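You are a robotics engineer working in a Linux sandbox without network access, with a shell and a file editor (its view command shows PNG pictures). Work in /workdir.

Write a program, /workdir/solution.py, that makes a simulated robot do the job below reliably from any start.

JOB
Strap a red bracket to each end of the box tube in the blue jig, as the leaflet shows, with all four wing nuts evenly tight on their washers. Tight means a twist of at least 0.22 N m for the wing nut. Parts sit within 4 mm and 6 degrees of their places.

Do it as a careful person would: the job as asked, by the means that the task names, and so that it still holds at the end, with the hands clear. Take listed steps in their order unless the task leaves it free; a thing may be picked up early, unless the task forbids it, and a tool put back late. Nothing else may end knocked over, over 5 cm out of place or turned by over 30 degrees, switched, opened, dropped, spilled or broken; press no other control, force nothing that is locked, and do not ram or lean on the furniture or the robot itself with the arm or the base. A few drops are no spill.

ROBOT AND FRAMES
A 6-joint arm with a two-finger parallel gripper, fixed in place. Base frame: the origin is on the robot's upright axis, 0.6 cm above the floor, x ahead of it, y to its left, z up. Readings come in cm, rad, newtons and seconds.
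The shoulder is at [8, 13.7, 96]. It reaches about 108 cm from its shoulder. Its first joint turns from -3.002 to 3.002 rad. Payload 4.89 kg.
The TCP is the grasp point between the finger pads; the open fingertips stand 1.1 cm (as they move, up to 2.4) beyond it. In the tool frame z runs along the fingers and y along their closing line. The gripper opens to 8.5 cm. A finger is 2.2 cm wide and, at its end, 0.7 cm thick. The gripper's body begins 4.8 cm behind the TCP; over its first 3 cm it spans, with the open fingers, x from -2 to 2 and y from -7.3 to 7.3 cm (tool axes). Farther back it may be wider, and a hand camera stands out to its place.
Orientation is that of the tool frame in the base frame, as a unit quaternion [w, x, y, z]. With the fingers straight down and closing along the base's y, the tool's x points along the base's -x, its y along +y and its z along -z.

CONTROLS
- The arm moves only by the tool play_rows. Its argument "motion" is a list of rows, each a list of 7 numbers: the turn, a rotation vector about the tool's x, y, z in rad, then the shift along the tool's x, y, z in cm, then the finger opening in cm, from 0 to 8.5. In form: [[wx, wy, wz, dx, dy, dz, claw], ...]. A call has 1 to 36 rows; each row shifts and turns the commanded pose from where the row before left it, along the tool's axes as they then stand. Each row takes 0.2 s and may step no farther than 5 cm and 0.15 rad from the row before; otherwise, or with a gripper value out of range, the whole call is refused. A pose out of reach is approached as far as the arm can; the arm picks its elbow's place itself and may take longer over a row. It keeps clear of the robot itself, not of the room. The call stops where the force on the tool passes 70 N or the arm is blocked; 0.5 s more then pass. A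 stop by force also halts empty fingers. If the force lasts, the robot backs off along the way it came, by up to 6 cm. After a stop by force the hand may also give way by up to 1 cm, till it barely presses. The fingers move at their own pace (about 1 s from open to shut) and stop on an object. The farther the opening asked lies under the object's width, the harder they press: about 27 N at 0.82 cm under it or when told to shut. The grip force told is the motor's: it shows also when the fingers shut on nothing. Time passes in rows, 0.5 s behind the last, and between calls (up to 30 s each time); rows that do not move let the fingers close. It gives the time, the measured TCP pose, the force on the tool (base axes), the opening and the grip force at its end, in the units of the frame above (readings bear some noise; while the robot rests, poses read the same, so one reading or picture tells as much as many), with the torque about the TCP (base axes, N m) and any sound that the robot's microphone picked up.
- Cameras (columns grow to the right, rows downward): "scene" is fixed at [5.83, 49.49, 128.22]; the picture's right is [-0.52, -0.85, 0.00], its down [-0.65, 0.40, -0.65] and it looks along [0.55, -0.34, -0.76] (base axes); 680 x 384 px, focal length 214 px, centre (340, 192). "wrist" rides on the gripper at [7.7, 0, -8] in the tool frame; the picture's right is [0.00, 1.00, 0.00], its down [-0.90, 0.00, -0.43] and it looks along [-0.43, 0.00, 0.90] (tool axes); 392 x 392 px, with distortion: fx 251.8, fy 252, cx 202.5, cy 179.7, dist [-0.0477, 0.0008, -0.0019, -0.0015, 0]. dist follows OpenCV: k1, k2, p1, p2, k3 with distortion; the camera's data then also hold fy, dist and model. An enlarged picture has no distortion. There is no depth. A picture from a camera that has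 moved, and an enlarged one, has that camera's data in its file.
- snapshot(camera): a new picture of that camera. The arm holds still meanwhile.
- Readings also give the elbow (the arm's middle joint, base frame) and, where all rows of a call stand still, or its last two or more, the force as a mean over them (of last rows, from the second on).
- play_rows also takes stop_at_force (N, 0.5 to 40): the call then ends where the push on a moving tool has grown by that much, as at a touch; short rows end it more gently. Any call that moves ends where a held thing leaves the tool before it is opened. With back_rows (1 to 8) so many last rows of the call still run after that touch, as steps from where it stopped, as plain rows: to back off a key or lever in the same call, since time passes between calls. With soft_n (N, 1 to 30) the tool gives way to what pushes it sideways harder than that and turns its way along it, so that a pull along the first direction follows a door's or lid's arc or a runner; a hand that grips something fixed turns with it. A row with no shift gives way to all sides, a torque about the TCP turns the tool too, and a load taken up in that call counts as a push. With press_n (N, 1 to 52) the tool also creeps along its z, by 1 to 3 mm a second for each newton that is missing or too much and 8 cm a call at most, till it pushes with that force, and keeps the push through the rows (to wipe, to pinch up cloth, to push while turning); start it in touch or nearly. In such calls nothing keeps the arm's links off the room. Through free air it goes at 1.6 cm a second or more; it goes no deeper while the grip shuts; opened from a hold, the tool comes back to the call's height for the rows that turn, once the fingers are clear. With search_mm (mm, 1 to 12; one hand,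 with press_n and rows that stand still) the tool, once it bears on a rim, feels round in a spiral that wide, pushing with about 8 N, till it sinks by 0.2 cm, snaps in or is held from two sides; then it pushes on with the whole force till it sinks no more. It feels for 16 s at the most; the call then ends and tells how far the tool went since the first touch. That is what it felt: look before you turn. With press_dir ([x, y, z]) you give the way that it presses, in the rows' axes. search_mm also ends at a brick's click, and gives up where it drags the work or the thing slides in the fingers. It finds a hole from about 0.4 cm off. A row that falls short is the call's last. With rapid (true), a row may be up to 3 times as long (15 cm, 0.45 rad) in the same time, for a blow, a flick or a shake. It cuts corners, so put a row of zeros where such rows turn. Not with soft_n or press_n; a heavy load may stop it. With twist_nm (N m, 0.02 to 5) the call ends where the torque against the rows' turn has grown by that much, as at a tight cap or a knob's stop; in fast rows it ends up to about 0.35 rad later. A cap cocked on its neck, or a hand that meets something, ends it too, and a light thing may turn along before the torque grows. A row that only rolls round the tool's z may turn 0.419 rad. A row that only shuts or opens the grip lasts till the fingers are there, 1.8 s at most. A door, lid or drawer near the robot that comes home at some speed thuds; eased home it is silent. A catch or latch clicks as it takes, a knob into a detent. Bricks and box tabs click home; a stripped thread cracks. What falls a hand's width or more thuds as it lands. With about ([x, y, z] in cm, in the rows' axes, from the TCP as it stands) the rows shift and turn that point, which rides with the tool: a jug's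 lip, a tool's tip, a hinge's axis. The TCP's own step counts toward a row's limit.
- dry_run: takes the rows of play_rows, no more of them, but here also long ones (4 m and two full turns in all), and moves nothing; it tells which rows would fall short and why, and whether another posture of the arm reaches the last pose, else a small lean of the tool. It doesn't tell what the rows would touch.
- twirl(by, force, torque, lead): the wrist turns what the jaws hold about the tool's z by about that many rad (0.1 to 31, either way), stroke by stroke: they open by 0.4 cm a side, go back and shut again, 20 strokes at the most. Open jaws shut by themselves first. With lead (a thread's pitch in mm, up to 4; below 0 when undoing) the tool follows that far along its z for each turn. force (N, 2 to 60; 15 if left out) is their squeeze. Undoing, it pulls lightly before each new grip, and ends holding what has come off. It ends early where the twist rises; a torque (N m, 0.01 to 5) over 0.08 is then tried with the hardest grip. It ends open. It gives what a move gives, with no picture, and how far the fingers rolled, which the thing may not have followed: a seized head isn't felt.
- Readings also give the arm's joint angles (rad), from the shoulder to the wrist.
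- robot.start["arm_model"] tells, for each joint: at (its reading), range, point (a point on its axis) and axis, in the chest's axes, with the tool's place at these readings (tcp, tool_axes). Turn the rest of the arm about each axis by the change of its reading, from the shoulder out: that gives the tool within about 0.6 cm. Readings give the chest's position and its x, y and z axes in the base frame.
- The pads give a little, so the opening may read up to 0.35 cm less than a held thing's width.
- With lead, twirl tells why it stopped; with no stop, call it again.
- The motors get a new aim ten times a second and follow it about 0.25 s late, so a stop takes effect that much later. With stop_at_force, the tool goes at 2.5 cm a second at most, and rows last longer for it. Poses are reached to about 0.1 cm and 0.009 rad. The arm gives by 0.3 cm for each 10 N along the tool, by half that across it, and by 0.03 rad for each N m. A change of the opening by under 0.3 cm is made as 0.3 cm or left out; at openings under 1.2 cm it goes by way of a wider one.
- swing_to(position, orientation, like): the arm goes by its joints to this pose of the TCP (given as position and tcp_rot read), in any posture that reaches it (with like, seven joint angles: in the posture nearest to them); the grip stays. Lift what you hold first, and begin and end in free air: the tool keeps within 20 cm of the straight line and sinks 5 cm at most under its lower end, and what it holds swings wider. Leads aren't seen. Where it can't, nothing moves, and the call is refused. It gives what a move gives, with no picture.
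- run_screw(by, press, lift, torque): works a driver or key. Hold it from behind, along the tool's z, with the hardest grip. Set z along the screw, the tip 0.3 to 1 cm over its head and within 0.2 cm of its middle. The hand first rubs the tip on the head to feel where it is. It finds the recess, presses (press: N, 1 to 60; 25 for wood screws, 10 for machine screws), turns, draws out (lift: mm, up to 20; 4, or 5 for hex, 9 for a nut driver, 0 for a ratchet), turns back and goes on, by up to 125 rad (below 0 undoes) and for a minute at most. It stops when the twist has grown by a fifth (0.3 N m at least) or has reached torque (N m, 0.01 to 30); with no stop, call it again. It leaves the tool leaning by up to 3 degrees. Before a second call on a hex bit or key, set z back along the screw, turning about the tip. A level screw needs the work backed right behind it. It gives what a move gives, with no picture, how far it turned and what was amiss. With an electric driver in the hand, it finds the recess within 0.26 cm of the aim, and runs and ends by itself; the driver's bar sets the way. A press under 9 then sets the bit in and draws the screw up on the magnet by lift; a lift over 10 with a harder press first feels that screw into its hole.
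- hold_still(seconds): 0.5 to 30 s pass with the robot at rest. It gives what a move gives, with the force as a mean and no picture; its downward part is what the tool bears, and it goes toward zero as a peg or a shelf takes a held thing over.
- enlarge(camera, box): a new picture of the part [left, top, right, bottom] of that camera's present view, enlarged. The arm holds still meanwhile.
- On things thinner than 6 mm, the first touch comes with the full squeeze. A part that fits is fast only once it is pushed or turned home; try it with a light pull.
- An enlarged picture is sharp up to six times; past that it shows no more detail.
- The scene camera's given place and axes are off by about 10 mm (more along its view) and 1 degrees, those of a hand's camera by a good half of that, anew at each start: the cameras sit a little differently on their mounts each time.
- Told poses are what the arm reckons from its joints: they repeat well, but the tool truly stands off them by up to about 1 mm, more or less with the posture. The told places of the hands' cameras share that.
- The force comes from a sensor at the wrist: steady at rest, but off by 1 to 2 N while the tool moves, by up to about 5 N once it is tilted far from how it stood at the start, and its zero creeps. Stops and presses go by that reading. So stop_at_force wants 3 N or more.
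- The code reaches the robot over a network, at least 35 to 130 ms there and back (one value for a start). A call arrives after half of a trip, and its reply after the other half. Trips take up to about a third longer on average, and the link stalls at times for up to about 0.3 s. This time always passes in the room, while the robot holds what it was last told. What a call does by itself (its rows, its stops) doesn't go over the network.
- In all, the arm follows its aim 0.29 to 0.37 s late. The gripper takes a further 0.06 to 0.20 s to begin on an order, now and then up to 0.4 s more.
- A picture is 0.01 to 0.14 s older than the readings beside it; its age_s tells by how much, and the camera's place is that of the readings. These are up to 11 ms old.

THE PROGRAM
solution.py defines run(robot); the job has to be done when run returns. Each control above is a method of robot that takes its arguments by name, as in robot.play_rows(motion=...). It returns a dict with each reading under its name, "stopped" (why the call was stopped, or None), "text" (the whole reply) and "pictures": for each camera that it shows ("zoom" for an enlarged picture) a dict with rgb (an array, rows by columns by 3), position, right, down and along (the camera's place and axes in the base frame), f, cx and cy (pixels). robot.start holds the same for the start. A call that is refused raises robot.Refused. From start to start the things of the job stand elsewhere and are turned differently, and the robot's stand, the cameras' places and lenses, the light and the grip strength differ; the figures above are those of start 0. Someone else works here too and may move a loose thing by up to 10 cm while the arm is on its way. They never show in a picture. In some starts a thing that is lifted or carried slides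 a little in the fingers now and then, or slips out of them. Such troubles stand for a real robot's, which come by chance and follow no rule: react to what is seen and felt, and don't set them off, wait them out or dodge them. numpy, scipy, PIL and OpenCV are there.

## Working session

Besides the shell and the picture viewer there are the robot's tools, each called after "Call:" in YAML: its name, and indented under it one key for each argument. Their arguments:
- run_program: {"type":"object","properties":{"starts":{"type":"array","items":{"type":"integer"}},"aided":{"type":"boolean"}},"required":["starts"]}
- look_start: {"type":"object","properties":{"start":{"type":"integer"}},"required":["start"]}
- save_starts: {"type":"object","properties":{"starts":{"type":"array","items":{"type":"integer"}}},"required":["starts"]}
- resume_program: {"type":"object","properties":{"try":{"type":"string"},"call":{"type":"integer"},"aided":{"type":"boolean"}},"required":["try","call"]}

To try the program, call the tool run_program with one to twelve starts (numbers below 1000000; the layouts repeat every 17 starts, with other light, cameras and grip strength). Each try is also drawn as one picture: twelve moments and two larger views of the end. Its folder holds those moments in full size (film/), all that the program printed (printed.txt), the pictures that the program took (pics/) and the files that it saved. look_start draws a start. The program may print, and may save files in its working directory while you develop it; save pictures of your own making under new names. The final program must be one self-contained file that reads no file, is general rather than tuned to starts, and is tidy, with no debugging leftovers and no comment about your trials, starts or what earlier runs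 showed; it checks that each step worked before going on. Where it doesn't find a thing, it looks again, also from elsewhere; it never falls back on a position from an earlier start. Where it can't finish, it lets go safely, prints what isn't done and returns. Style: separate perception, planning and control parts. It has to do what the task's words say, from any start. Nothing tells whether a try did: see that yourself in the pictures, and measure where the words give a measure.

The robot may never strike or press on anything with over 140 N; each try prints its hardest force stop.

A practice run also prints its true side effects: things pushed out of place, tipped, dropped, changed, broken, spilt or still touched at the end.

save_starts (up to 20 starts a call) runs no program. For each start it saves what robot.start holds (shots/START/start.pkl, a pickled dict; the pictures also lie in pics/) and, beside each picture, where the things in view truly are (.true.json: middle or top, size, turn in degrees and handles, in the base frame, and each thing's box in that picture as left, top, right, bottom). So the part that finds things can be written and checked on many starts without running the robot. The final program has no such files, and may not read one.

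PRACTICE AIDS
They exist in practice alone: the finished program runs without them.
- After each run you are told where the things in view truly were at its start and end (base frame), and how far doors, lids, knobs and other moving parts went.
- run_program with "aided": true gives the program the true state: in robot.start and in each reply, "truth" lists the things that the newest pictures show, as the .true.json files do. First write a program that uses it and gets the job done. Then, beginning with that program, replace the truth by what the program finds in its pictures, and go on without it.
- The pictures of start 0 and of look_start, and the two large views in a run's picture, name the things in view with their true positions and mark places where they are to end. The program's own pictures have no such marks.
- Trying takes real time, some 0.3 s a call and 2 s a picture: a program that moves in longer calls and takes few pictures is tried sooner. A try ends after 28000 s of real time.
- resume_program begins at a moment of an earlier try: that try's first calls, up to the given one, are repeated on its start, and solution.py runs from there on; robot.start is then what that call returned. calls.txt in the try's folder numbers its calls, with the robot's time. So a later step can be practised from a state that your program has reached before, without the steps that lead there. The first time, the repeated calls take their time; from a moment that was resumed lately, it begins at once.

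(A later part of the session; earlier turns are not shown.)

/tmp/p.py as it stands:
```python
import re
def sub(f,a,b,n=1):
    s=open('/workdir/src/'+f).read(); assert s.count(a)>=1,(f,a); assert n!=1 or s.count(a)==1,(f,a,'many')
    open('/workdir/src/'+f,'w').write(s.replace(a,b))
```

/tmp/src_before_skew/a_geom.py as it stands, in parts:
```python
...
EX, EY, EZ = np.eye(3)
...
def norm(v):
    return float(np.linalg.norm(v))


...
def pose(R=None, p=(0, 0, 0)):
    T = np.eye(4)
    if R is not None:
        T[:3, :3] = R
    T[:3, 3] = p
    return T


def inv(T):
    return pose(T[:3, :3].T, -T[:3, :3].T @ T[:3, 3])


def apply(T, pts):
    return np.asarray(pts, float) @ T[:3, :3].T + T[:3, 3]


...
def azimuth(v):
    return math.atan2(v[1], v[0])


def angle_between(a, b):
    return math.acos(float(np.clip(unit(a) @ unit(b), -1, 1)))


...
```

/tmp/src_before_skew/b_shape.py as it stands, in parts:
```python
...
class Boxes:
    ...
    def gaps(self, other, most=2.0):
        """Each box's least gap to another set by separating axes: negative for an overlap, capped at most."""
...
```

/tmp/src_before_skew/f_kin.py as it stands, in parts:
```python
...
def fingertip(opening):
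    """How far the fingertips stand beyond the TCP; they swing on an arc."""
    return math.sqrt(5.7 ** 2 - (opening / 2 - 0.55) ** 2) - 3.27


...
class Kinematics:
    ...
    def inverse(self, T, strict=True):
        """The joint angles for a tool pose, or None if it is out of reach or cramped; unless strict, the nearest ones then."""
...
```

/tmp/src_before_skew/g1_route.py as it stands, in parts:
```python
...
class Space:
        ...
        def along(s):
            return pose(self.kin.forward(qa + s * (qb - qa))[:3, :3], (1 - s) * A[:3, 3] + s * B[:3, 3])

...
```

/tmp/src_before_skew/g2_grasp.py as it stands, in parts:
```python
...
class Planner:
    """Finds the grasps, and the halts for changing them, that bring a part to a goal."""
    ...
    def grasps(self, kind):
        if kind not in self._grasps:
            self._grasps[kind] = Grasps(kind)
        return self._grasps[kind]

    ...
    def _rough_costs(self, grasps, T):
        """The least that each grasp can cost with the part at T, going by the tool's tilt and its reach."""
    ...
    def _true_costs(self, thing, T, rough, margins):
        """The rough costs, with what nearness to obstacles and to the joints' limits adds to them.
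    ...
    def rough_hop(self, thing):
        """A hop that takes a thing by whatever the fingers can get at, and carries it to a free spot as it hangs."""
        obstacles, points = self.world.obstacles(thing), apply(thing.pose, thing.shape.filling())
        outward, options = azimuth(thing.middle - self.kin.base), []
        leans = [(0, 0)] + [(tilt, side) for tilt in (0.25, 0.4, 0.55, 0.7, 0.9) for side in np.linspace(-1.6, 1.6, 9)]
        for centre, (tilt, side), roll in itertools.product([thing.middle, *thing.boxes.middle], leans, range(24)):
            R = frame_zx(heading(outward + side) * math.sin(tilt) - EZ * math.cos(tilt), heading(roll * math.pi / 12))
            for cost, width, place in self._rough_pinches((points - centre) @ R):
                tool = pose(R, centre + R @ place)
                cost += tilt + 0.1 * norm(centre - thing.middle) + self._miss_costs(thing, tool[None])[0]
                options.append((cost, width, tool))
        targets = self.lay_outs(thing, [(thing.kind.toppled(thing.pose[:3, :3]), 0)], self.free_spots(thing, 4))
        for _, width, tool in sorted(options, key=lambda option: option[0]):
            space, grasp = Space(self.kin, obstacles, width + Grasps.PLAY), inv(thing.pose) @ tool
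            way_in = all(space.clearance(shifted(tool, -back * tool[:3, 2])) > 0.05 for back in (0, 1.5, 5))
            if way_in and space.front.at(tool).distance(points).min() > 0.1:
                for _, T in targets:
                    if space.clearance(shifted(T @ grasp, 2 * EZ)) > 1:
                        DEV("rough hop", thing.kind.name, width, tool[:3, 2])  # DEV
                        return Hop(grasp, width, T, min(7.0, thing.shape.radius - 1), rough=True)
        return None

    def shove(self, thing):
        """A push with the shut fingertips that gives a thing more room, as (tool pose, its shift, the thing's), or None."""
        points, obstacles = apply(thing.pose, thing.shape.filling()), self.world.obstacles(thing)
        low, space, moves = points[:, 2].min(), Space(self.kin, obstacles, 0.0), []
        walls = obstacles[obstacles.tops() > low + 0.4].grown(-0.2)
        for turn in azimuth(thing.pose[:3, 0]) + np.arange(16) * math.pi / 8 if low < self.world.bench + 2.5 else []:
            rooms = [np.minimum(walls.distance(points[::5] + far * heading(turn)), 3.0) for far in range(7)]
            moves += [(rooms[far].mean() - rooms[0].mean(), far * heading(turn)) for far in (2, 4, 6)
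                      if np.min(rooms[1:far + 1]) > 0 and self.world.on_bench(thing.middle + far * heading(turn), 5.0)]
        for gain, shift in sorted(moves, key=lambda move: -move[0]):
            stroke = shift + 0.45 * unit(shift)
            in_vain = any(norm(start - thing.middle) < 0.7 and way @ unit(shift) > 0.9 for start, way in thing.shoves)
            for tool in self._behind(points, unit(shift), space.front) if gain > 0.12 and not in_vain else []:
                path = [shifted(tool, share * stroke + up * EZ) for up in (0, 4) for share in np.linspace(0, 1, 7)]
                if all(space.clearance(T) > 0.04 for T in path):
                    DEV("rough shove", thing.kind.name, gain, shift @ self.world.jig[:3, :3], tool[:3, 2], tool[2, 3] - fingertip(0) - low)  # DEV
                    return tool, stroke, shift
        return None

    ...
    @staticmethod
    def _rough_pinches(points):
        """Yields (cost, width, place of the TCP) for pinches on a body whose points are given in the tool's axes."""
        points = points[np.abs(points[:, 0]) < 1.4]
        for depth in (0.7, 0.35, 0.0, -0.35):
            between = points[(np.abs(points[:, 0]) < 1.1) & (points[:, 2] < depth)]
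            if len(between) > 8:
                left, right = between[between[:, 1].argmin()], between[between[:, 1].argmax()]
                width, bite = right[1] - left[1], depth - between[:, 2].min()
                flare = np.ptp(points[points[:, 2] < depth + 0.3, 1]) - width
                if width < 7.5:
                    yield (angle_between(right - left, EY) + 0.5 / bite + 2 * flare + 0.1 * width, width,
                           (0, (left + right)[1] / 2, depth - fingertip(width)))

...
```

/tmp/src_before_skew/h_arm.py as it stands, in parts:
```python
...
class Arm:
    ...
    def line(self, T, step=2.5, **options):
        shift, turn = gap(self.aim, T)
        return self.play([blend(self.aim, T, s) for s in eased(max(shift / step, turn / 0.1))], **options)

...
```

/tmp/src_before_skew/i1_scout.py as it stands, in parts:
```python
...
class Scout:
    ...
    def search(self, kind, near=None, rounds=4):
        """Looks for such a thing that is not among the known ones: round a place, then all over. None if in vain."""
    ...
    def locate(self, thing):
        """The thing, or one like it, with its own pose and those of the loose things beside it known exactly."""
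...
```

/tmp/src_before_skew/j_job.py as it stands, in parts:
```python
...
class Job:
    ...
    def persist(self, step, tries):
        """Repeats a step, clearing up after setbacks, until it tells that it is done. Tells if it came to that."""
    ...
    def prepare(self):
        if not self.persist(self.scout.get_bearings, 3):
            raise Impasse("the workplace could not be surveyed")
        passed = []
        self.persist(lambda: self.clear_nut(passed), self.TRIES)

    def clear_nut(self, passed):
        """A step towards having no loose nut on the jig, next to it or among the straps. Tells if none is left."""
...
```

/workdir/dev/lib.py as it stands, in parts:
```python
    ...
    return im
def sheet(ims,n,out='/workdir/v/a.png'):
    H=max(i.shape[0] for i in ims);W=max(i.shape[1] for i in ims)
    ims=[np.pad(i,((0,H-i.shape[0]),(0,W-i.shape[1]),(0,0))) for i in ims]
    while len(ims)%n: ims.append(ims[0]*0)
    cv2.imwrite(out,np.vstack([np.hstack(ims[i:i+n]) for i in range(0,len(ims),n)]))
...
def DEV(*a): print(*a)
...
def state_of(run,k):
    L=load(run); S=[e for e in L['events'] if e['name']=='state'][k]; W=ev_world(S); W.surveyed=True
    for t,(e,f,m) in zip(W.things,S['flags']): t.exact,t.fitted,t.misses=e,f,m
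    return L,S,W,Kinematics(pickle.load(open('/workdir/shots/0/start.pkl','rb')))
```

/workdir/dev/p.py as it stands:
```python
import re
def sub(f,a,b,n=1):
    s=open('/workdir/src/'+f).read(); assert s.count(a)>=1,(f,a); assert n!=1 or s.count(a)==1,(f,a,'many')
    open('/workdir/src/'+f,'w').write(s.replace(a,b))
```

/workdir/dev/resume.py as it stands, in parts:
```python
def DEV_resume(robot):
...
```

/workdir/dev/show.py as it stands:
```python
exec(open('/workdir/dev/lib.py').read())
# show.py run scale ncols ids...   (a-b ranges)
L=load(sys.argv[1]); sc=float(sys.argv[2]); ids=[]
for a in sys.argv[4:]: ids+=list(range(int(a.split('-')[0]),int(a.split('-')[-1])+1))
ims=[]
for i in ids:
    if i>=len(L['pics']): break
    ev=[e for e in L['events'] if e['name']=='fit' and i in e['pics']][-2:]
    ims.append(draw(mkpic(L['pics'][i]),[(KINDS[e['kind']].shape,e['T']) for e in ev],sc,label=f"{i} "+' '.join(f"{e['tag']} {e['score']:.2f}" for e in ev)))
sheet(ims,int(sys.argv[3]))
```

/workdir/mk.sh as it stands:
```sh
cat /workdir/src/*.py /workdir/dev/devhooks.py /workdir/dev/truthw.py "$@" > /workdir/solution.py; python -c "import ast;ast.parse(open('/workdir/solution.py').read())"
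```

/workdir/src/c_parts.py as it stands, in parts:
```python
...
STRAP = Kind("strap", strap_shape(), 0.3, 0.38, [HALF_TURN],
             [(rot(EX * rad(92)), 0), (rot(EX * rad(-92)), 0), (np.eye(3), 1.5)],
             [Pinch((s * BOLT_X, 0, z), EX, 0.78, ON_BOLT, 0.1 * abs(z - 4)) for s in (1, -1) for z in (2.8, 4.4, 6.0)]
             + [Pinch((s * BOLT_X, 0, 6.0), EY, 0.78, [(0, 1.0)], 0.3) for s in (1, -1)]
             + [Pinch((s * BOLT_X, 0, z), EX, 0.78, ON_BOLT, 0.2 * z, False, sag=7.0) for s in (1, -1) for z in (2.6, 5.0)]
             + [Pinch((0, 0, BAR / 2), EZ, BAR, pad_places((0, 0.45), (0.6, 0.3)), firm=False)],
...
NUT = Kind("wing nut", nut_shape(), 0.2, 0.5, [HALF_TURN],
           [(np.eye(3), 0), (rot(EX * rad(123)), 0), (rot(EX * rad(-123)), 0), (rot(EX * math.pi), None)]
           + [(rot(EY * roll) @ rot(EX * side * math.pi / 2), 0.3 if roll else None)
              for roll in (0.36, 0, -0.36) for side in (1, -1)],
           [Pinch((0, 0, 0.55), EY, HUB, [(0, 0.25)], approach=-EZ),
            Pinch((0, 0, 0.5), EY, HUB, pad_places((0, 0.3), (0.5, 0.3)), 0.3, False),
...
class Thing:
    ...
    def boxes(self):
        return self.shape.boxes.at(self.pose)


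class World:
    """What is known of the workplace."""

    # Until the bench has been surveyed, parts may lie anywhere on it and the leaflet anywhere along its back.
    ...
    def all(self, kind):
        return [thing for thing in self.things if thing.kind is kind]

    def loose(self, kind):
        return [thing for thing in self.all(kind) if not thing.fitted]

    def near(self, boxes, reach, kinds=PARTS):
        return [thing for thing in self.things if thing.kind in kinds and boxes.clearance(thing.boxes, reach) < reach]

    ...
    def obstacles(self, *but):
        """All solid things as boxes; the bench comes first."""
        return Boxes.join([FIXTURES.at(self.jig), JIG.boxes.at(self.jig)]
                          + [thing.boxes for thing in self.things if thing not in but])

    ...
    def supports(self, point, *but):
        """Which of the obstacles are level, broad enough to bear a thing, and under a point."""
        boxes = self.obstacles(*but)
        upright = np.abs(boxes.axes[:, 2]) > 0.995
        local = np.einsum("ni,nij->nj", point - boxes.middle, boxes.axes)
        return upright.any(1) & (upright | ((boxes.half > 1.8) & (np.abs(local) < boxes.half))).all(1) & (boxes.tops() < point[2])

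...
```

```bash
cd /workdir && python - <<'EOF'
exec(open('/workdir/dev/p.py').read())
sub('g2_grasp.py','''        obstacles, points = self.world.obstacles(thing), apply(thing.pose, thing.shape.filling())
        outward, options = azimuth(thing.middle - self.kin.base), []
''','''        obstacles, points = self.world.obstacles(thing), thing.filling()
        beside = np.vstack([points[:0], *(other.filling() for other in self.world.near(thing.boxes, 1.0) if other is not thing)])
        outward, options = azimuth(thing.middle - self.kin.base), []
''')
sub('g2_grasp.py','''self._rough_pinches((points - centre) @ R):''','''self._rough_pinches((points - centre) @ R, (beside - centre) @ R):''')
sub('g2_grasp.py','''        points, obstacles = apply(thing.pose, thing.shape.filling()), self.world.obstacles(thing)
''','''        points, obstacles = thing.filling(), self.world.obstacles(thing)
''')
sub('g2_grasp.py','''    def _rough_pinches(points):
        """Yields (cost, width, place of the TCP) for pinches on a body whose points are given in the tool's axes."""
        points = points[np.abs(points[:, 0]) < 1.4]
''','''    def _rough_pinches(points, beside):
        """Yields (cost, width, place of the TCP) for pinches on a body, dear if they could take what is beside it along.

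        Both are given as points in the tool's axes.
        """
        points, beside = points[np.abs(points[:, 0]) < 1.4], beside[np.abs(beside[:, 0]) < 1.1]
''')
sub('g2_grasp.py','''                if width < 7.5:
                    yield (angle_between(right - left, EY) + 0.5 / bite + 2 * flare + 0.1 * width, width,
''','''                shared = np.any((beside[:, 1] > left[1]) & (beside[:, 1] < right[1]) & (beside[:, 2] < depth))
                if width < 7.5:
                    yield (angle_between(right - left, EY) + 0.5 / bite + 2 * flare + 0.1 * width + 3 * shared, width,
''')
sub('g2_grasp.py','''        for _, width, tool in sorted(options''','''        for _, width, tool in sorted(options''')
sub('g2_grasp.py','''DEV("rough hop", thing.kind.name, width, tool[:3, 2])''','''DEV("rough hop", thing.kind.name, width, tool[:3, 2], min(c for c, w, t in options if t is tool))''')
sub('c_parts.py','''        return self.shape.boxes.at(self.pose)

''','''        return self.shape.boxes.at(self.pose)

    def filling(self):
        return apply(self.pose, self.shape.filling())

''')
EOF
cat > dev/t_a.py <<'EOF'
exec(open('/workdir/dev/lib.py').read())
import re
GG={}
cases=[]
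for f in sorted(glob.glob('/workdir/runs/04[1346]_*/log.txt')):
    k=None
    for l in open(f):
        m=re.search(r'\] state (\d+)',l)
        if m: k=int(m.group(1)); r=0
        if 'rough hop wing nut' in l: r=l
        m=re.search(r'last look wing nut .* at \[(.*?)\]',l)
        if m and r: cases.append((f.split('/')[-2],k,np.array(m.group(1).split(),float),r.split('nut')[1].strip())); r=0
for run,k,at,r in cases:
    L,S,W,kin=state_of(run,k); P=Planner(kin,W); P._grasps=GG
    n=min(W.all(NUT),key=lambda n:norm(apply(inv(W.jig),n.middle)-at))
    if norm(apply(inv(W.jig),n.middle)-at)>0.4: continue
    if len(W.near(n.boxes,1.0))<2: continue
    print(run,k,at,'before:',r,end=' | ')
    t=time.time(); h=P.rough_hop(n); s=P.shove(n); print('    ',round(time.time()-t))
EOF
python dev/t_a.py
```

```text
043_start5 3 [15.56 11.08  0.04] before: 3.584 [ 0.  0. -1.] | rough hop wing nut 3.583959685811068 [ 0.  0. -1.] 1.1123233367011651
rough shove wing nut 1.3615827688346227 [0.543 5.975 0.   ] [ 0.  0. -1.] 0.4499999999976012
     1
044_start102 3 [13.5   8.11  0.15] before: 2.988 [ 0.  0. -1.] | rough hop wing nut 2.9878101193531865 [ 0.  0. -1.] 1.3254395038856919
rough shove wing nut 1.6803476370959196 [5.075 3.201 0.   ] [ 0. -0. -1.] 1.2999999999975955
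     1
044_start102 4 [11.86 13.97  0.04] before: 3.157 [ 0.206  0.137 -0.969] | rough hop wing nut 3.158316576835249 [ 0.206  0.137 -0.969] 1.2252753375805456
rough shove wing nut 0.7289954947924988 [-1.612  3.661  0.   ] [ 0.2    0.4   -0.894] 0.6462660090193566
     2
044_start107 3 [15.49 11.44 -0.11] before: 3.703 [ 0.  0. -1.] | rough hop wing nut 3.7026864511451216 [ 0.  0. -1.] 0.8528022043202782
rough shove wing nut 1.3325449319533103 [0.788 5.948 0.   ] [ 0.  0. -1.] 0.4499999999976012
     1
046_start127 1 [11.1  17.39 -0.11] before: 1.893 [-0.068  0.238 -0.969] | rough hop wing nut 1.8927677245404384 [-0.068  0.238 -0.969] 1.0574682403870268
rough shove wing nut 0.8080853374436554 [ 2.484 -3.135  0.   ] [ 0.564  0.426 -0.707] 0.646059600533988
     2
046_start133 2 [ 7.25 10.61  0.09] before: 3.026 [ 0.  0. -1.] | rough hop wing nut 3.10673833510326 [ 0.198 -0.148 -0.969] 1.3048064196003606
rough shove wing nut 1.682913468348196 [-2.471  3.145  0.   ] [ 0.  0. -1.] 1.2999999999975955
     1
046_start133 3 [-1.49 14.48  0.08] before: 3.725 [ 0.  0. -1.] | rough hop wing nut 1.824352812510286 [ 0.  0. -1.] 1.1299761246608073
rough shove wing nut 0.800367014914749 [-1.198  1.602  0.   ] [ 0.  0. -1.] 1.2999999999975955
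     1
046_start133 9 [-18.97  -7.38   0.15] before: 3.018 [ 0.  0. -1.] | rough hop wing nut 3.169398856248735 [ 0.294 -0.255 -0.921] 1.5820651444110077
rough shove wing nut 1.1698079054001145 [-1.893  0.646  0.   ] [ 0.282  0.347 -0.894] 1.496266009019351
     5
```

```bash
cd /workdir && cat dev/mkstate.py dev/resume.py; cat > dev/x14.py <<'EOF'
def body(job):
    passed=[]
    job.persist(lambda: job.clear_nut(passed), 6)
    for s in job.world.all(STRAP): s.exact=False; job.scout.locate(s)
EOF
```

```text
import pickle,sys,base64,glob
L=pickle.load(open(sorted(glob.glob(f'/workdir/runs/*{sys.argv[1]}/log.pkl'))[-1],'rb'))
S=[e for e in L['events'] if e['name']=='state'][int(sys.argv[2]) if len(sys.argv)>2 else -1]
print({k:S[k] for k in ('call','tag') if k in S})
open('/workdir/dev/state.py','w').write('import base64\nDEVSTATE=pickle.loads(base64.b64decode(%r))\n'%base64.b64encode(pickle.dumps(S)))
def DEV_resume(robot):
    global sight_jig
    sight_jig=lambda a,e: DEVSTATE['jig']
    DEVLOG['base']=DEVSTATE['call']
    job=Job(robot,leaflet_seats()); job.scout.eye.correction=DEVSTATE['D']; W=job.world; W.surveyed=True
    job.arm.claw=DEVSTATE['claw']; job.arm.aim=DEVSTATE['aim']
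    K={k.name:k for k in list(globals().values()) if isinstance(k,Kind)}
    W.things=[Thing(K[n],T) for n,T in DEVSTATE['world']]
    for t,(e,f,m) in zip(W.things,DEVSTATE['flags']): t.exact,t.fitted,t.misses=e,f,m
    for s,k in zip(job.seats,DEVSTATE['seats']): s.part=None if k is None else W.things[k]
    def prep():
        passed=[]
        if not any(s.part for s in job.seats): job.persist(lambda: job.clear_nut(passed),16)
    job.prepare=prep
    return job
def body(robot): DEV_resume(robot).do()
def run(robot): DEV_run(body,robot)
```

```bash
cd /workdir && cat > dev/x14.py <<'EOF'
def body(robot):
    job=DEV_resume(robot); job.prepare()
    for s in job.world.all(STRAP): s.exact=False; job.scout.locate(s)
EOF
python dev/mkstate.py 046_start133 2 && sh mk.sh dev/state.py dev/resume.py dev/x14.py
cat > dev/t_b.py <<'EOF'
exec(open('/workdir/dev/lib.py').read())
for k,at in ((2,(7.25,10.61,0.09)),(9,(-18.97,-7.38,0.15))):
    L,S,W,kin=state_of('046_start133',k); P=Planner(kin,W)
    n=min(W.all(NUT),key=lambda n:norm(apply(inv(W.jig),n.middle)-at))
    h=P.rough_hop(n); tool=n.pose@h.grasp
    st=min(W.all(STRAP),key=lambda s:norm(s.middle-n.middle))
    import matplotlib; matplotlib.use('Agg'); import matplotlib.pyplot as plt
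    for j,(a,b) in enumerate(((1,0),(1,2))):
        plt.subplot(2,2,1+j+2*(k==9))
        for t,c in ((n,'b'),(st,'r')):
            p=apply(inv(tool),t.filling())-(0,0,fingertip(h.width)); p=p[(np.abs(p[:,:2])<(3 if j==0 else 1.4,3)).all(1)]; plt.plot(p[:,a],-p[:,b],c+'.',ms=2)
        for s in (1,-1): plt.plot([s*h.width/2]*2,[-1.1,1.1] if j==0 else [0,2],'k')
        plt.axis('equal')
plt.savefig('/workdir/v/a.png',dpi=110)
EOF
python dev/t_b.py
```

```text
{'call': 208}
rough hop wing nut 3.10673833510326 [ 0.198 -0.148 -0.969] 1.3048064196003606Traceback (most recent call last):
  File "/workdir/dev/t_b.py", line 7, in <module>
    import matplotlib; matplotlib.use('Agg'); import matplotlib.pyplot as plt
    ^^^^^^^^^^^^^^^^^
ModuleNotFoundError: No module named 'matplotlib'
```

```bash
cd /workdir && cat > dev/t_b.py <<'EOF'
exec(open('/workdir/dev/lib.py').read())
ims=[]
for k,at in ((2,(7.25,10.61,0.09)),(9,(-18.97,-7.38,0.15))):
    L,S,W,kin=state_of('046_start133',k); P=Planner(kin,W)
    n=min(W.all(NUT),key=lambda n:norm(apply(inv(W.jig),n.middle)-at))
    h=P.rough_hop(n); tool=n.pose@h.grasp
    st=min(W.all(STRAP),key=lambda s:norm(s.middle-n.middle))
    for j,(a,b) in enumerate(((1,0),(1,2))):
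        im=np.full((400,400,3),255,np.uint8); f=lambda x,y:(int(200+60*x),int(200+60*y))
        for t,c in ((n,(255,0,0)),(st,(0,0,255))):
            p=apply(inv(tool),t.filling())-(0,0,fingertip(h.width)); p=p[(np.abs(p[:,:2])<(3 if j==0 else 1.4,3)).all(1)]
            for q in p: cv2.circle(im,f(q[a],q[b]),1,c,-1)
        for s in (1,-1): cv2.line(im,f(s*h.width/2,-1.1 if j==0 else -2),f(s*h.width/2,1.1 if j==0 else 0),(0,0,0),2)
        ims.append(im)
sheet(ims,2)
EOF
python dev/t_b.py
```

```text
rough hop wing nut 3.10673833510326 [ 0.198 -0.148 -0.969] 1.3048064196003606
rough hop wing nut 3.169398856248735 [ 0.294 -0.255 -0.921] 1.5820651444110077
```

View /workdir/v/a.png

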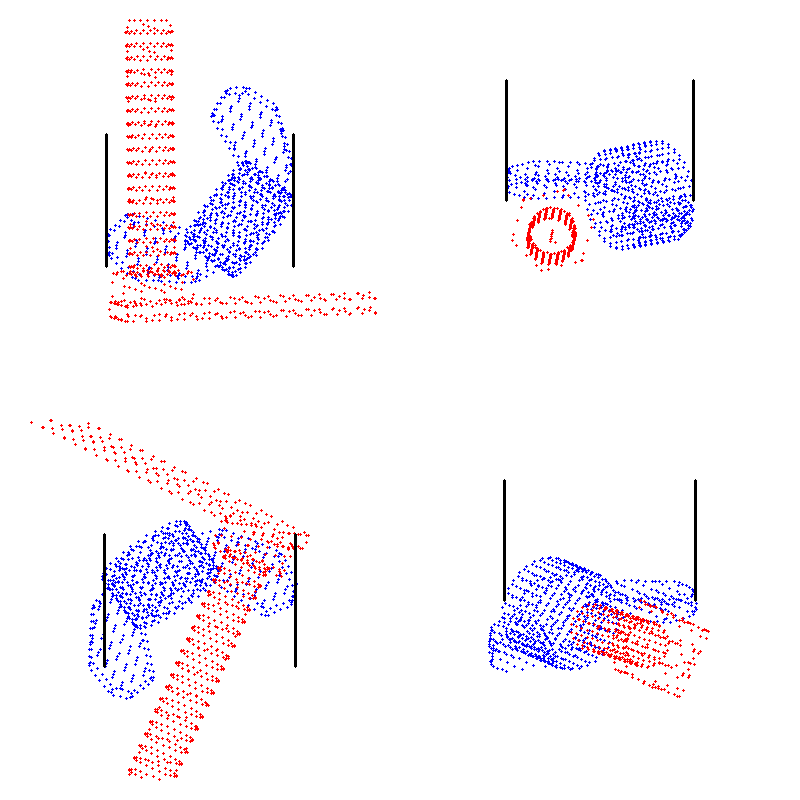

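```bash
cd /workdir && python - <<'EOF'
exec(open('/workdir/dev/p.py').read())
sub('g2_grasp.py','''(beside[:, 2] < depth))''','''(beside[:, 2] < depth + 0.3))''')
sub('g2_grasp.py','''        points, beside = points[np.abs(points[:, 0]) < 1.4], beside[np.abs(beside[:, 0]) < 1.1]
''','''        points, beside = (body[np.abs(body[:, 0]) < 1.4] for body in (points, beside))
''')
EOF
python dev/t_b.py; python dev/t_a.py | grep before; sh mk.sh dev/state.py dev/resume.py dev/x14.py
```

```text
rough hop wing nut 3.3066030822760637 [ 0.312 -0.233 -0.921] 1.6889434977201279
rough hop wing nut 1.052114575756952 [-0.196  0.151 -0.969] 2.6545296723835667
043_start5 3 [15.56 11.08  0.04] before: 3.584 [ 0.  0. -1.] | rough hop wing nut 3.583959685811068 [ 0.  0. -1.] 1.1123233367011651
044_start102 3 [13.5   8.11  0.15] before: 2.988 [ 0.  0. -1.] | rough hop wing nut 3.1360403072545084 [ 0.33   0.207 -0.921] 1.6213178788592155
044_start102 4 [11.86 13.97  0.04] before: 3.157 [ 0.206  0.137 -0.969] | rough hop wing nut 3.1589959042757174 [ 0.243  0.046 -0.969] 1.239867422986609
044_start107 3 [15.49 11.44 -0.11] before: 3.703 [ 0.  0. -1.] | rough hop wing nut 3.7026864511451216 [ 0.  0. -1.] 0.8528022043202782
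046_start127 1 [11.1  17.39 -0.11] before: 1.893 [-0.068  0.238 -0.969] | rough hop wing nut 1.8927677245404384 [-0.068  0.238 -0.969] 1.0574682403870268
046_start133 2 [ 7.25 10.61  0.09] before: 3.026 [ 0.  0. -1.] | rough hop wing nut 3.3066030822760637 [ 0.312 -0.233 -0.921] 1.6889434977201279
046_start133 3 [-1.49 14.48  0.08] before: 3.725 [ 0.  0. -1.] | rough hop wing nut 1.824352812510286 [ 0.  0. -1.] 1.1299761246608073
046_start133 9 [-18.97  -7.38   0.15] before: 3.018 [ 0.  0. -1.] | rough hop wing nut 1.052114575756952 [-0.196  0.151 -0.969] 2.6545296723835667
```

View /workdir/v/a.png

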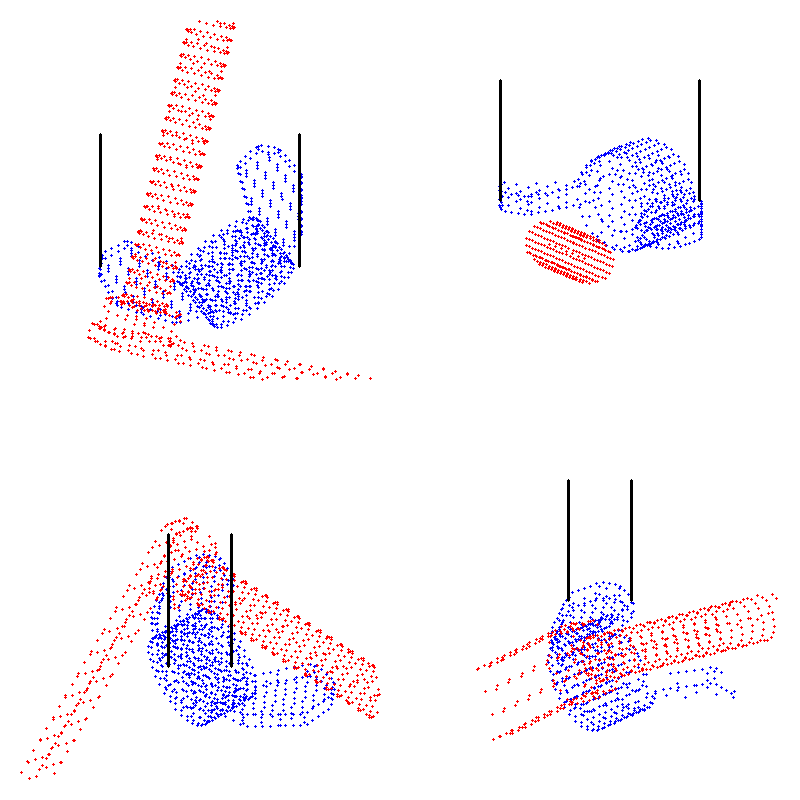

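Call:
resume_program:
  try: "046_start133"
  call: 208

```text
start 133: the program ran to its end; ended at 658 s after 118 calls; force stops 0; side effects: none; picture: runs/047_start133/film.png
truly, at the start (base frame, cm): box tube middle [33.9, 76.0, 77.1], turned 72.0 degrees; black bolt strap middle [71.7, 59.8, 74.6], turned -47.0 degrees; red angle bracket middle [53.9, 71.3, 77.9], turned -156.0 degrees; large washer middle [88.0, 24.6, 76.4], turned -134.0 degrees; black bolt strap middle [80.5, 50.4, 74.6], turned -46.0 degrees; red angle bracket middle [57.0, 64.5, 77.9], turned -156.0 degrees; wing nut middle [81.3, 47.0, 74.9], turned 81.0 degrees; wing nut middle [84.0, 19.9, 76.1], turned 148.0 degrees; wing nut middle [73.9, 29.3, 74.8], turned 74.0 degrees; square picket middle [87.3, 10.2, 84.8], turned -47.0 degrees; square picket middle [90.6, 13.2, 84.8], turned -47.0 degrees; square picket middle [94.0, 16.3, 84.8], turned -47.0 degrees; peg board middle [84.1, 24.9, 75.4], turned -44.0 degrees
truly, at the end (base frame, cm): box tube middle [33.9, 76.0, 77.1], turned 72.0 degrees; black bolt strap middle [71.7, 59.8, 74.6], turned -47.0 degrees; red angle bracket middle [53.9, 71.3, 77.9], turned -156.0 degrees; black bolt strap middle [80.8, 49.8, 74.6], turned -48.0 degrees; red angle bracket middle [57.0, 64.5, 77.9], turned -156.0 degrees; wing nut middle [55.3, 42.5, 74.8], turned -47.0 degrees; wing nut middle [60.4, 37.0, 75.1], turned -17.0 degrees; leaflet middle [89.4, 61.8, 88.8], turned -46.0 degrees; peg board middle [84.1, 24.9, 75.4], turned -44.0 degrees; batten board middle [55.2, 68.5, 76.8], turned -66.0 degrees; railing post middle [101.1, 22.9, 83.8], turned -47.0 degrees; bar stand middle [96.7, 18.8, 76.3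], turned -47.0 degrees; square picket middle [87.3, 10.2, 84.8], turned -47.0 degrees
Setback: a move was cut short (stopped in row 1: the held thing left the tool; the commanded pose is now the measured one).
```

```bash
cd /workdir && cut -c1-200 runs/047_start133/log.txt
```

```text
[-1|1] state 0 t 454.500 real 196 cpu 0
[-1|1] plan wing nut 3 checked; [(0, 0, 3.8, 0.2)]
[0|3] last look wing nut 0.61 at [  0.5  -12.04   0.22] tilt 0.0 moved [ 0.01  0.02 -0.  ] [-0.  -0.   0.1] 
[0|8] gripped 3.750 of 3.800 21.400 F [ 0.6 -0.7 -0.3] off [-0.044 -0.009  0.003]
[3|21] at rest 0.623 0.625 dz -0.010 turn 0.002
[3|21] examine wing nut 0.63 at [  0.56 -11.56   0.22] tilt 0.0 moved [ 0.02 -0.    0.01] [-0.1 -0.1 -0.1] 
[3|21] state 1 t 490.800 real 219 cpu 2
[3|21] rough hop wing nut 3.307 [ 0.312 -0.233 -0.921] 1.689
[4|23] last look wing nut 0.70 at [ 7.25 10.57  0.09] tilt 86.0 moved [ 0.01 -0.01 -0.  ] [ 0.  -0.  -0.3] 
[4|27] touch floor True -0.062 height 0.052
[4|31]    >> play_rows stopped in row 1: the held thing left the tool; the commanded pose is now the measured one
[4|31] gripped 3.320 of 3.307 18.000 F [ 1.1 -0.6  0.5] off [ 0.055  0.072 -0.002]
[7|44] at rest 0.631 0.628 dz 0.033 turn 0.005
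[7|44] examine wing nut 0.63 at [-18.88  -7.07   0.04] tilt 90.0 moved [ 0.04  0.13 -0.1 ] [-1.5  4.7 -0.7] 
[7|44] state 2 t 535.200 real 246 cpu 5
[10|50] at rest 0.525 0.521 dz 0.040 turn 0.005
[10|50] examine strap 0.53 at [ 4.37 12.26 -0.29] tilt 92.0 moved [ 0.09 -0.01 -0.  ] [-0.  -0.  -0.2] 
[10|50] rough hop wing nut 1.824 [ 0.  0. -1.] 1.130
[11|52] last look wing nut 0.64 at [-1.21 14.48  0.08] tilt 133.3 moved [ 0.02 -0.01 -0.  ] [0.  0.  0.1] 
[11|59]    >> play_rows stopped in row 1: the held thing left the tool; the commanded pose is now the measured one
[11|60] gripped 0.990 of 1.824 38.100 F [ 0.4  0.3 -1.1] off [ 0.045  0.018 -0.036]
[11|63]    >> play_rows stopped in row 1: the held thing left the tool; the commanded pose is now the measured one
[11|63] SETBACK a move was cut short (stopped in row 1: the held thing left the tool; the commanded pose is now the measured one)
[14|71] recognise wing nut lying 0.621
[14|71] at rest 0.621 0.609 dz -0.028 turn 0.013
[14|71] examine wing nut 0.62 at [-0.72 14.74 -0.11] tilt 123.0 moved [ 0.58  0.57 -0.15] [  3.4   9.9 -30.5] 
[17|77] at rest 0.534 0.532 dz 0.014 turn 0.002
[17|77] examine strap 0.53 at [-8.63 12.12 -0.29] tilt 92.0 moved [-0.01 -0.01  0.  ] [ 0.   0.  -0.1] 
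[20|83] at rest 0.428 0.500 dz 0.052 turn 0.026
[20|83] examine strap 0.50 at [ 4.88 12.07 -0.29] tilt 92.0 moved [ 0.51 -0.2   0.  ] [-0. -0. -2.] 
[20|83] state 3 t 596.800 real 286 cpu 9
[20|83] plan wing nut 33 checked; [(27, 27, 3.8, 1.5), (63, 46, 3.8, 2.6)]
[21|85] last look wing nut 0.69 at [-0.69 14.72 -0.11] tilt 123.0 moved [ 0.02 -0.01 -0.  ] [0.  0.  0.1] 
[21|89] touch floor True 0.033 height 0.326
[21|93] gripped 3.750 of 3.800 23.300 F [-2.   0.4 -0.4] off [ 0.001 -0.026  0.019]
[24|106] at rest 0.631 0.635 dz -0.057 turn 0.014
[24|106] examine wing nut 0.63 at [ -6.98 -11.63  -0.11] tilt 123.0 moved [ 0.01 -0.01 -0.01] [0.1 0.2 0.3] 
[24|106] state 4 t 641.500 real 315 cpu 12
[27|112] at rest 0.505 0.502 dz 0.024 turn 0.004
[27|112] examine strap 0.51 at [-8.64 12.14 -0.29] tilt 92.0 moved [-0.01  0.01  0.  ] [-0.  -0.   0.1] 
[30|118] at rest 0.489 0.490 dz 0.007 turn 0.002
[30|118] examine strap 0.49 at [ 4.89 12.07 -0.29] tilt 92.0 moved [ 0.01  0.   -0.  ] [0.  0.  0.1] 
[30|118] real 324.592 cpu 12.910
```

```bash
cd /workdir; for s in 135 128 129; do echo "== $s"; python dev/brief.py 046_start$s | cut -c1-250 | grep -v "washer strap"; done
```

```text
== 135

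0@-1 0s: bracket.78 bracket.82 tube.84 peg board.87 batten board.76 strap.50/92 strap.48/92 washer.82 washer.83 washer.85 washer.82 nut.60/90 nut.69/90 nut.64/123 nut.68/90
1@63 221s: [(1,1,2.0,2.2),(6,65,3.7545476935166398,4.5)] l.69 g1.96 nut.64/90
2@67 265s:
3@67 265s: Lstrap [(2,2,0.25,0.3),(42,50,0.78,1.8)] l.48 g0.24
4@68 299s: Lstrap strap.51/92 [(42,50,0.78,1.8)] l.52 g0.77 h.62 h.66 H-0.00 strap.66/0
5@77 359s: Rstrap [(2,2,0.78,0.9),(42,50,0.78,1.8)] l.55 g0.77
6@78 397s: Rstrap strap.53/92 [(42,50,0.78,1.8)] l.50 g0.77 h.62 h.69 H-0.02 strap.64/0
7@87 462s: tube [(10,10,4.0,0.2)] l.76 g3.99 h.85 h.68 H0.51 h.71 H0.11 tube.71
8@94 513s: Lbracket strap.61/0 [(0,0,3.8,0.9)] l.90 g3.81 h.86 h.85 H-0.01 h.82 bracket.77
9@104 560s: Rbracket strap.62/0 [(0,0,3.8,1.3)] l.89 g3.81 stopped in row 5: the held thing left the tool; the commanded pose is now the SETBACK the bracket slipped out of the fingers bracket.82 batten board.72
10@114 606s: Rbracket [(0,0,3.8,1.4)] l.89 g3.81 h.85 h.82 H-0.02 h.79 bracket.78
15@161 860s: washer.83 LRnut strap.56/0 [(10,65,3.792050939838107,3.2)] l.68 g3.74
16@168 911s: washer.85 LRnut nut.61/0 [(0,0,1.69,0.6)] l.61 g1.68 h.69 h.81 H-0.04 sunk0.111
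17@177 1029s: washer.82 LFnut [(10,54,3.8,2.0)] l.63 g3.74
18@181 1073s: washer.86 LFnut nut.62/0 [(0,0,1.69,0.6)] l.68 g1.68 h.84 h.71 h.73 H-0.06 sunk0.119
19@191 1204s: washer.83 RRnut strap.58/0 [(3,3,3.8,0.5),(63,46,3.8,2.6)] l.64 g3.74
20@198 1257s: washer.86 RRnut nut.65/123 [(63,46,3.8,2.6)] l.68 g3.74
21@205 1309s: washer.85 RRnut nut.64/0 [(0,0,1.69,0.5)] l.68 g1.68 h.75 h.77 H-0.12 sunk0.110
22@214 1418s: washer.86 RFnut [(6,65,3.7545476935166398,4.6)] l.70 stopped in row 2: the held thing left the tool; the commanded pose is now the g2.59 SETBACK no clear way for the wing nut
23@218 1475s: washer.84 RFnut nut.69/90 peg board.81 [(6,65,3.7545476935166398,5.4)] l.69 stopped in row 2: the held thing left the tool; the commanded pose is now the g2.59 stopped in row 3: the held thing left the tool; the commanded pose is now th
24@237 1556s: washer.85 RFnut rough hop wing nut 1.938 [ 0.328  0.21  -0.921] l.66 g1.85
25@241 1608s: washer.84 RFnut nut.63/90 [(10,65,3.792050939838107,3.2)] l.67 g3.74
26@248 1657s: washer.85 RFnut nut.63/0 [(0,0,1.69,0.5)] l.62 g1.68 h.68 h.78 H-0.03 sunk0.130
27@257 1769s: T0.01@0.2 T0.02@0.2 T0.03@0.2 T0.03@0.2
28@257 1831s: T0.26@-0.5 T0.31@-0.4 T0.29@-0.4 T0.32@-0.4
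29@257 1890s: T0.40@-0.5 T0.39@-0.5 T0.44@-0.5 T0.51@-0.4
30@257 1931s: T0.39@-0.5 T0.42@-0.6 T0.40@-0.5 T0.44@-0.5
31@257 1978s: bracket.74 bracket.73
32@263 1998s: real 2468.310 cpu 222.537
== 128

0@-1 0s: bracket.83 bracket.74 tube.88 peg board.88 batten board.77 strap.58/92 strap.59/92 washer.87 washer.87 washer.86 washer.86 nut.67/90 nut.73/90 nut.72/109 nut.66/123
1@62 224s: rough hop wing nut 1.936 [ 0.241 -0.055 -0.969] l.73 g1.76 nut.65/90
2@66 268s: [(43,54,3.8,3.0)] l.66 g3.76 nut.68/0
3@70 318s:
4@70 318s: Lstrap [(2,2,0.25,0.7),(42,50,0.78,1.8)] l.54 g0.24
5@71 353s: Lstrap strap.56/92 [(42,50,0.78,1.8)] l.44 g0.76 h.66 h.70 H0.02 strap.67/0
6@80 413s: Rstrap [(2,2,0.25,0.3),(42,50,0.78,1.8)] l.59 g0.24
7@81 446s: Rstrap strap.53/92 [(42,50,0.78,1.8)] l.46 g0.76 h.68 h.69 H-0.01 strap.66/0
8@90 507s: tube [(0,0,4.0,0.2)] l.77 g4.00 h.83 h.72 H-0.01 tube.71
9@96 556s: Lbracket strap.64/0 [(0,0,3.8,0.9)] l.91 g3.80 h.86 h.86 H-0.03 h.86 bracket.80
10@106 607s: Rbracket strap.64/0 [(0,0,3.8,1.2)] l.89 g3.80 h.86 h.84 H0.00 h.88 bracket.78
15@157 880s: washer.89 LRnut strap.55/0 [(10,65,3.792050939838107,3.2)] l.71 g3.76
16@164 928s: washer.90 LRnut nut.67/0 [(0,0,1.69,0.5)] l.66 g1.68 h.72 h.81 H0.02 sunk0.119
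17@173 1054s: washer.90 LFnut [(0,0,1.69,0.5)] l.63 g1.68 h.70 h.81 H0.04 sunk0.140
18@179 1168s: washer.88 RRnut strap.62/0 [(20,56,3.8,1.5)] l.37 SETBACK the wing nut does not seem to be where it was
19@186 1192s: washer.88 RRnut nut.70/90 [(10,65,3.792050939838107,3.2)] l.68 g3.76
20@193 1243s: washer.89 RRnut nut.66/0 [(0,0,1.69,0.6)] l.67 g1.68 h.69 h.74 H0.01 sunk0.110
21@202 1360s: washer.91 RFnut peg board.92 [(40,36,3.8,1.4)] l.03 SETBACK the wing nut does not seem to be where it was
22@209 1383s: washer.88 RFnut nut.21/112 nut.71/90 peg board.82 [(10,65,3.792050939838107,3.3)] l.71 g3.76
23@225 1491s: washer.86 RFnut nut.69/0 [(0,0,1.69,0.6)] l.67 g1.68 h.72 h.77 H0.02 sunk0.110
24@234 1607s: T0.04@0.2 T0.05@0.2 T0.05@0.2 T0.04@0.2
25@234 1672s: T0.26@-0.5 T0.41@-0.4 T0.28@-0.4 T0.37@-0.3
26@234 1737s: T0.44@-0.5 T0.43@-0.4 T0.48@-0.6 T0.38@-0.3
27@234 1786s: T0.38@-0.5 T0.39@-0.4 T0.45@-0.6 T0.37@-0.3
28@234 1832s: bracket.77 bracket.79
29@240 1853s: real 2289.544 cpu 189.072
== 129

0@-1 0s: bracket.78 bracket.78 tube.82 peg board.86 batten board.76 strap.53/92 strap.45/92 washer.80 washer.82 washer.82 washer.80 nut.71/90 nut.69/90 nut.65/90 nut.68/92 nut.66/92
1@66 240s: [(19,19,2.0,2.0),(6,65,3.7545476935166398,4.5)] l.67 g1.99 nut.64/90
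2@70 285s: strap.49/92 [(22,56,3.8,1.6)] l.73 g3.74 nut.65/0
3@77 336s:
4@77 336s: Lstrap [(2,2,0.25,0.3),(42,50,0.78,1.8)] l.53 g0.24
5@78 372s: Lstrap strap.50/92 [(42,50,0.78,1.8)] l.45 g0.77 h.61 h.64 H0.01 strap.66/0
6@87 435s: Rstrap strap.53/92 [(2,2,0.25,0.3),(42,50,0.78,1.8)] l.47 g0.24 stopped in row 5: the held thing left the tool; the commanded pose is now the SETBACK a move was cut short (stopped in row 5: the held thing left th strap.25/106 strap.53/100 
7@103 531s: Rstrap [(10,10,0.25,0.9),(42,50,0.78,1.8)] l.39 g0.24
8@104 564s: Rstrap strap.50/92 [(42,50,0.78,1.8)] l.44 g0.77 h.65 h.67 H0.00 strap.64/0
9@113 632s: tube [(0,0,4.0,0.2)] l.75 g3.99 h.90 h.82 H-0.01 tube.67
10@119 679s: Lbracket strap.62/0 [(0,0,3.8,1.0)] l.90 g3.81 h.91 h.87 H0.08 h.85 bracket.76
11@129 729s: Rbracket strap.64/0 [(0,0,3.8,1.2)] l.91 g3.81 h.91 h.90 H0.04 h.86 bracket.80
16@187 1025s: washer.83 LRnut strap.56/0 [(10,65,3.792050939838107,3.2)] l.62 g3.74
17@194 1076s: washer.84 LRnut nut.62/0 [(0,0,1.69,0.6)] l.59 g1.68 h.78 h.78 H0.03 sunk0.120
18@203 1208s: washer.87 LFnut [(0,0,1.69,0.6)] l.61 g1.68 h.77 stopped in row 19: the held thing left the tool; the commanded pose is now th SETBACK a move was cut short (stopped in row 19: the held thing left t nut.66/0 nut.63/0
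19@214 1260s: washer.86 LFnut strap.49/0 [(0,0,3.8,0.6)] l.72 g3.74
20@221 1303s: washer.84 LFnut nut.66/0 [(0,0,1.69,0.6)] l.64 g1.68 h.81 h.81 H0.02 sunk0.140
21@230 1421s: washer.83 RRnut strap.55/0 [(30,46,3.8,2.1)] l.76 g3.74
22@237 1477s: washer.83 RRnut nut.64/0 [(0,0,1.69,0.6)] l.71 g1.68 h.83 heard: thud / stopped in row 11: the held thing left the tool; the commanded  SETBACK a move was cut short (stopped in row 11: the held thing left t nut.64/0 nut.66/0
23@251 1542s: washer.87 washer.86 RRnut [(0,0,1.69,0.6)] l.63 g1.68 h.82 h.75 H-0.01 sunk0.100
24@260 1656s: washer.86 RFnut [(1,1,2.0,1.7),(6,65,3.7545476935166398,4.5)] l.76 g1.96
25@264 1698s: washer.83 RFnut nut.64/90 [(10,65,3.792050939838107,3.2)] l.60 g3.74
26@271 1749s: washer.86 RFnut nut.66/0 [(0,0,1.69,0.6)] l.69 g1.68 h.80 h.79 H0.01 sunk0.120
27@280 1872s: T0.01@0.2 T0.03@0.2 T0.04@0.2 T0.05@0.2
28@280 1939s: T0.25@-0.5 T0.38@-0.4 T0.38@-0.4 T0.45@-0.4
29@280 2004s: T0.52@-0.5 T0.46@-0.4 T0.38@-0.4 T0.45@-0.3
30@280 2049s: T0.47@-0.6 T0.50@-0.5
31@280 2076s: bracket.76 bracket.79
32@286 2095s: real 2576.092 cpu 220.127
```

```bash
cd /workdir && awk '/state 22 /,/state 25 /' runs/046_start135/log.txt | cut -c1-200; python dev/show.py 046_start135 0.8 4 218-221 228 229-231
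```

```text
[214|760] state 22 t 1418.000 real 1703 cpu 187
[217|767] at rest 0.859 0.839 dz -0.052 turn 0.009
[217|767] examine washer 0.86 at [ 9.29 -4.11  6.66] tilt 0.0 moved [-0.03  0.    0.  ] [-0.  -0.   3.3] 
[217|767] ===== right front wing nut 1426.100
[217|767] plan wing nut 8 checked; [(6, 65, 3.7545476935166398, 4.6)]
[218|769] last look wing nut 0.70 at [29.83  2.83  0.04] tilt 90.0 moved [-0.01 -0.01 -0.  ] [ 0.  -0.   0.4] 
[218|773] touch floor True 0.016 height 0.316
[218|777]    >> play_rows stopped in row 2: the held thing left the tool; the commanded pose is now the measured one
[218|780] gripped 2.590 of 3.755 17.900 F [-2.6 -0.7  6.5] off [ 0.071 -0.181 -0.559]
[218|782] SETBACK no clear way for the wing nut
[218|791] state 23 t 1475.300 real 1745 cpu 193
[221|798] at rest 0.842 0.807 dz -0.036 turn 0.012
[221|798] examine washer 0.84 at [ 9.31 -4.1   6.66] tilt 0.0 moved [ 0.02  0.01 -0.  ] [-0.   0.  -4.2] 
[221|798] ===== right front wing nut 1486.400
[224|804] at rest 0.686 0.681 dz -0.000 turn 0.010
[224|804] examine wing nut 0.69 at [29.76  3.2   0.04] tilt 90.0 moved [-0.04  0.52 -0.03] [-0.2  0.2  1.8] 
[227|810] at rest 0.806 0.805 dz -0.000 turn 0.000
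[227|810] examine peg board 0.81 at [23.5  -2.41 -0.2 ] tilt 0.0 moved [ 0.02 -0.01 -0.  ] [ 0.  0. -0.] 
[227|810] plan wing nut 8 checked; [(6, 65, 3.7545476935166398, 5.4)]
[228|812] last look wing nut 0.69 at [29.77  3.19  0.04] tilt 90.0 moved [ 0.01 -0.01 -0.  ] [ 0.  -0.   0.4] 
[228|816] touch floor True 0.006 height 0.316
[228|820]    >> play_rows stopped in row 2: the held thing left the tool; the commanded pose is now the measured one
[228|823] gripped 2.590 of 3.755 19.300 F [-0.7  0.8 -1.2] off [ 0.068 -0.063 -0.51 ]
[228|825]    >> play_rows stopped in row 3: the held thing left the tool; the commanded pose is now the measured one
[228|825] SETBACK the wing nut could not be lifted
[231|835] recognise wing nut lying 0.637
[231|835] at rest 0.637 0.628 dz 0.033 turn 0.014
[231|835] examine wing nut 0.64 at [31.42  3.68  0.04] tilt 90.0 moved [ 1.62  0.55 -0.  ] [-0.3  0.   9.9] 
[234|841] at rest 0.639 0.629 dz 0.037 turn 0.011
[234|841] examine wing nut 0.64 at [31.43  3.67  0.04] tilt 90.0 moved [ 0.01 -0.01  0.  ] [-0.   0.  -0.2] 
[237|847] at rest 0.825 0.825 dz -0.000 turn 0.000
[237|847] examine peg board 0.83 at [23.48 -2.39 -0.2 ] tilt 0.0 moved [-0.02  0.01  0.  ] [-0. -0.  0.] 
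[237|847] state 24 t 1556.200 real 1799 cpu 198
[240|853] at rest 0.849 0.820 dz -0.064 turn 0.016
[240|853] examine washer 0.85 at [ 9.28 -4.09  6.66] tilt 0.0 moved [-0.03  0.01  0.  ] [ 0.   0.  -7.5] 
[240|853] ===== right front wing nut 1563.600
[240|853] rough hop wing nut 1.938 [ 0.328  0.21  -0.921]
[241|855] last look wing nut 0.66 at [31.41  3.68  0.04] tilt 90.0 moved [-0.01  0.   -0.  ] [ 0.  -0.   0.3] 
[241|859] touch floor True -0.081 height 0.084
[241|863] gripped 1.850 of 1.938 19.900 F [-1.   0.1  0.4] off [-0.069  0.059 -0.005]
[241|869] state 25 t 1608.100 real 1842 cpu 212
```

View /workdir/v/a.png

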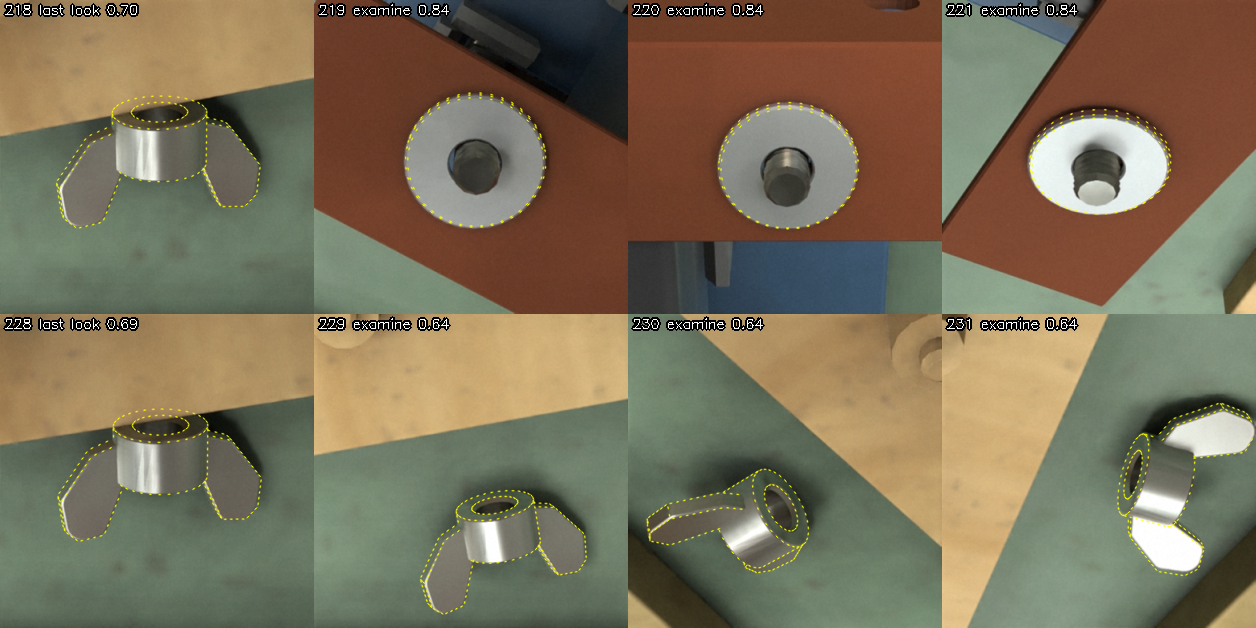

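```bash
cd /workdir && cat > dev/t_b.py <<'EOF'
exec(open('/workdir/dev/lib.py').read())
L,S,W,kin=state_of('046_start135',22); P=Planner(kin,W)
n=W.loose(NUT)[0]; g=P.grasps(NUT); T=n.pose
r=P._rough_costs(g,T); c=P._true_costs(n,T,r,P.AT_START)
obs=W.obstacles(n); fl=W.supports(n.middle,n)
for k in np.nonzero(np.isfinite(r)&(g.width>3.7))[0]:
    tool=T@g.poses[k]
    if tool[2,2]<-0.96:
        h=g.boxes([k]).at(T); lo,be=h.gaps(obs[fl],.1).min(),h.gaps(obs[~fl],.6).min()
        if lo>-0.1 and be>-0.15: print(round(g.width[k],2),tool[:3,2],round(lo,3),round(be,3),c[k],g.cost[k], kin.inverse(tool) is not None)
EOF
python dev/t_b.py
```

```text
3.79 [ 0.026 -0.239 -0.971] -0.091 0.6 inf 1.0761904761904761 True
3.75 [ 0.07  -0.187 -0.98 ] 0.002 0.312 inf 2.314285714285714 True
3.75 [ 0.07  -0.187 -0.98 ] 0.045 0.556 inf 2.5142857142857142 True
3.75 [-0.064 -0.077 -0.995] 0.086 0.38 0.16556489033328275 2.314285714285714 True
3.75 [-0.064 -0.077 -0.995] -0.073 0.453 inf 1.9833333333333334 True
3.75 [-0.064 -0.077 -0.995] 0.086 0.303 0.2854437268896145 2.5142857142857142 True
```

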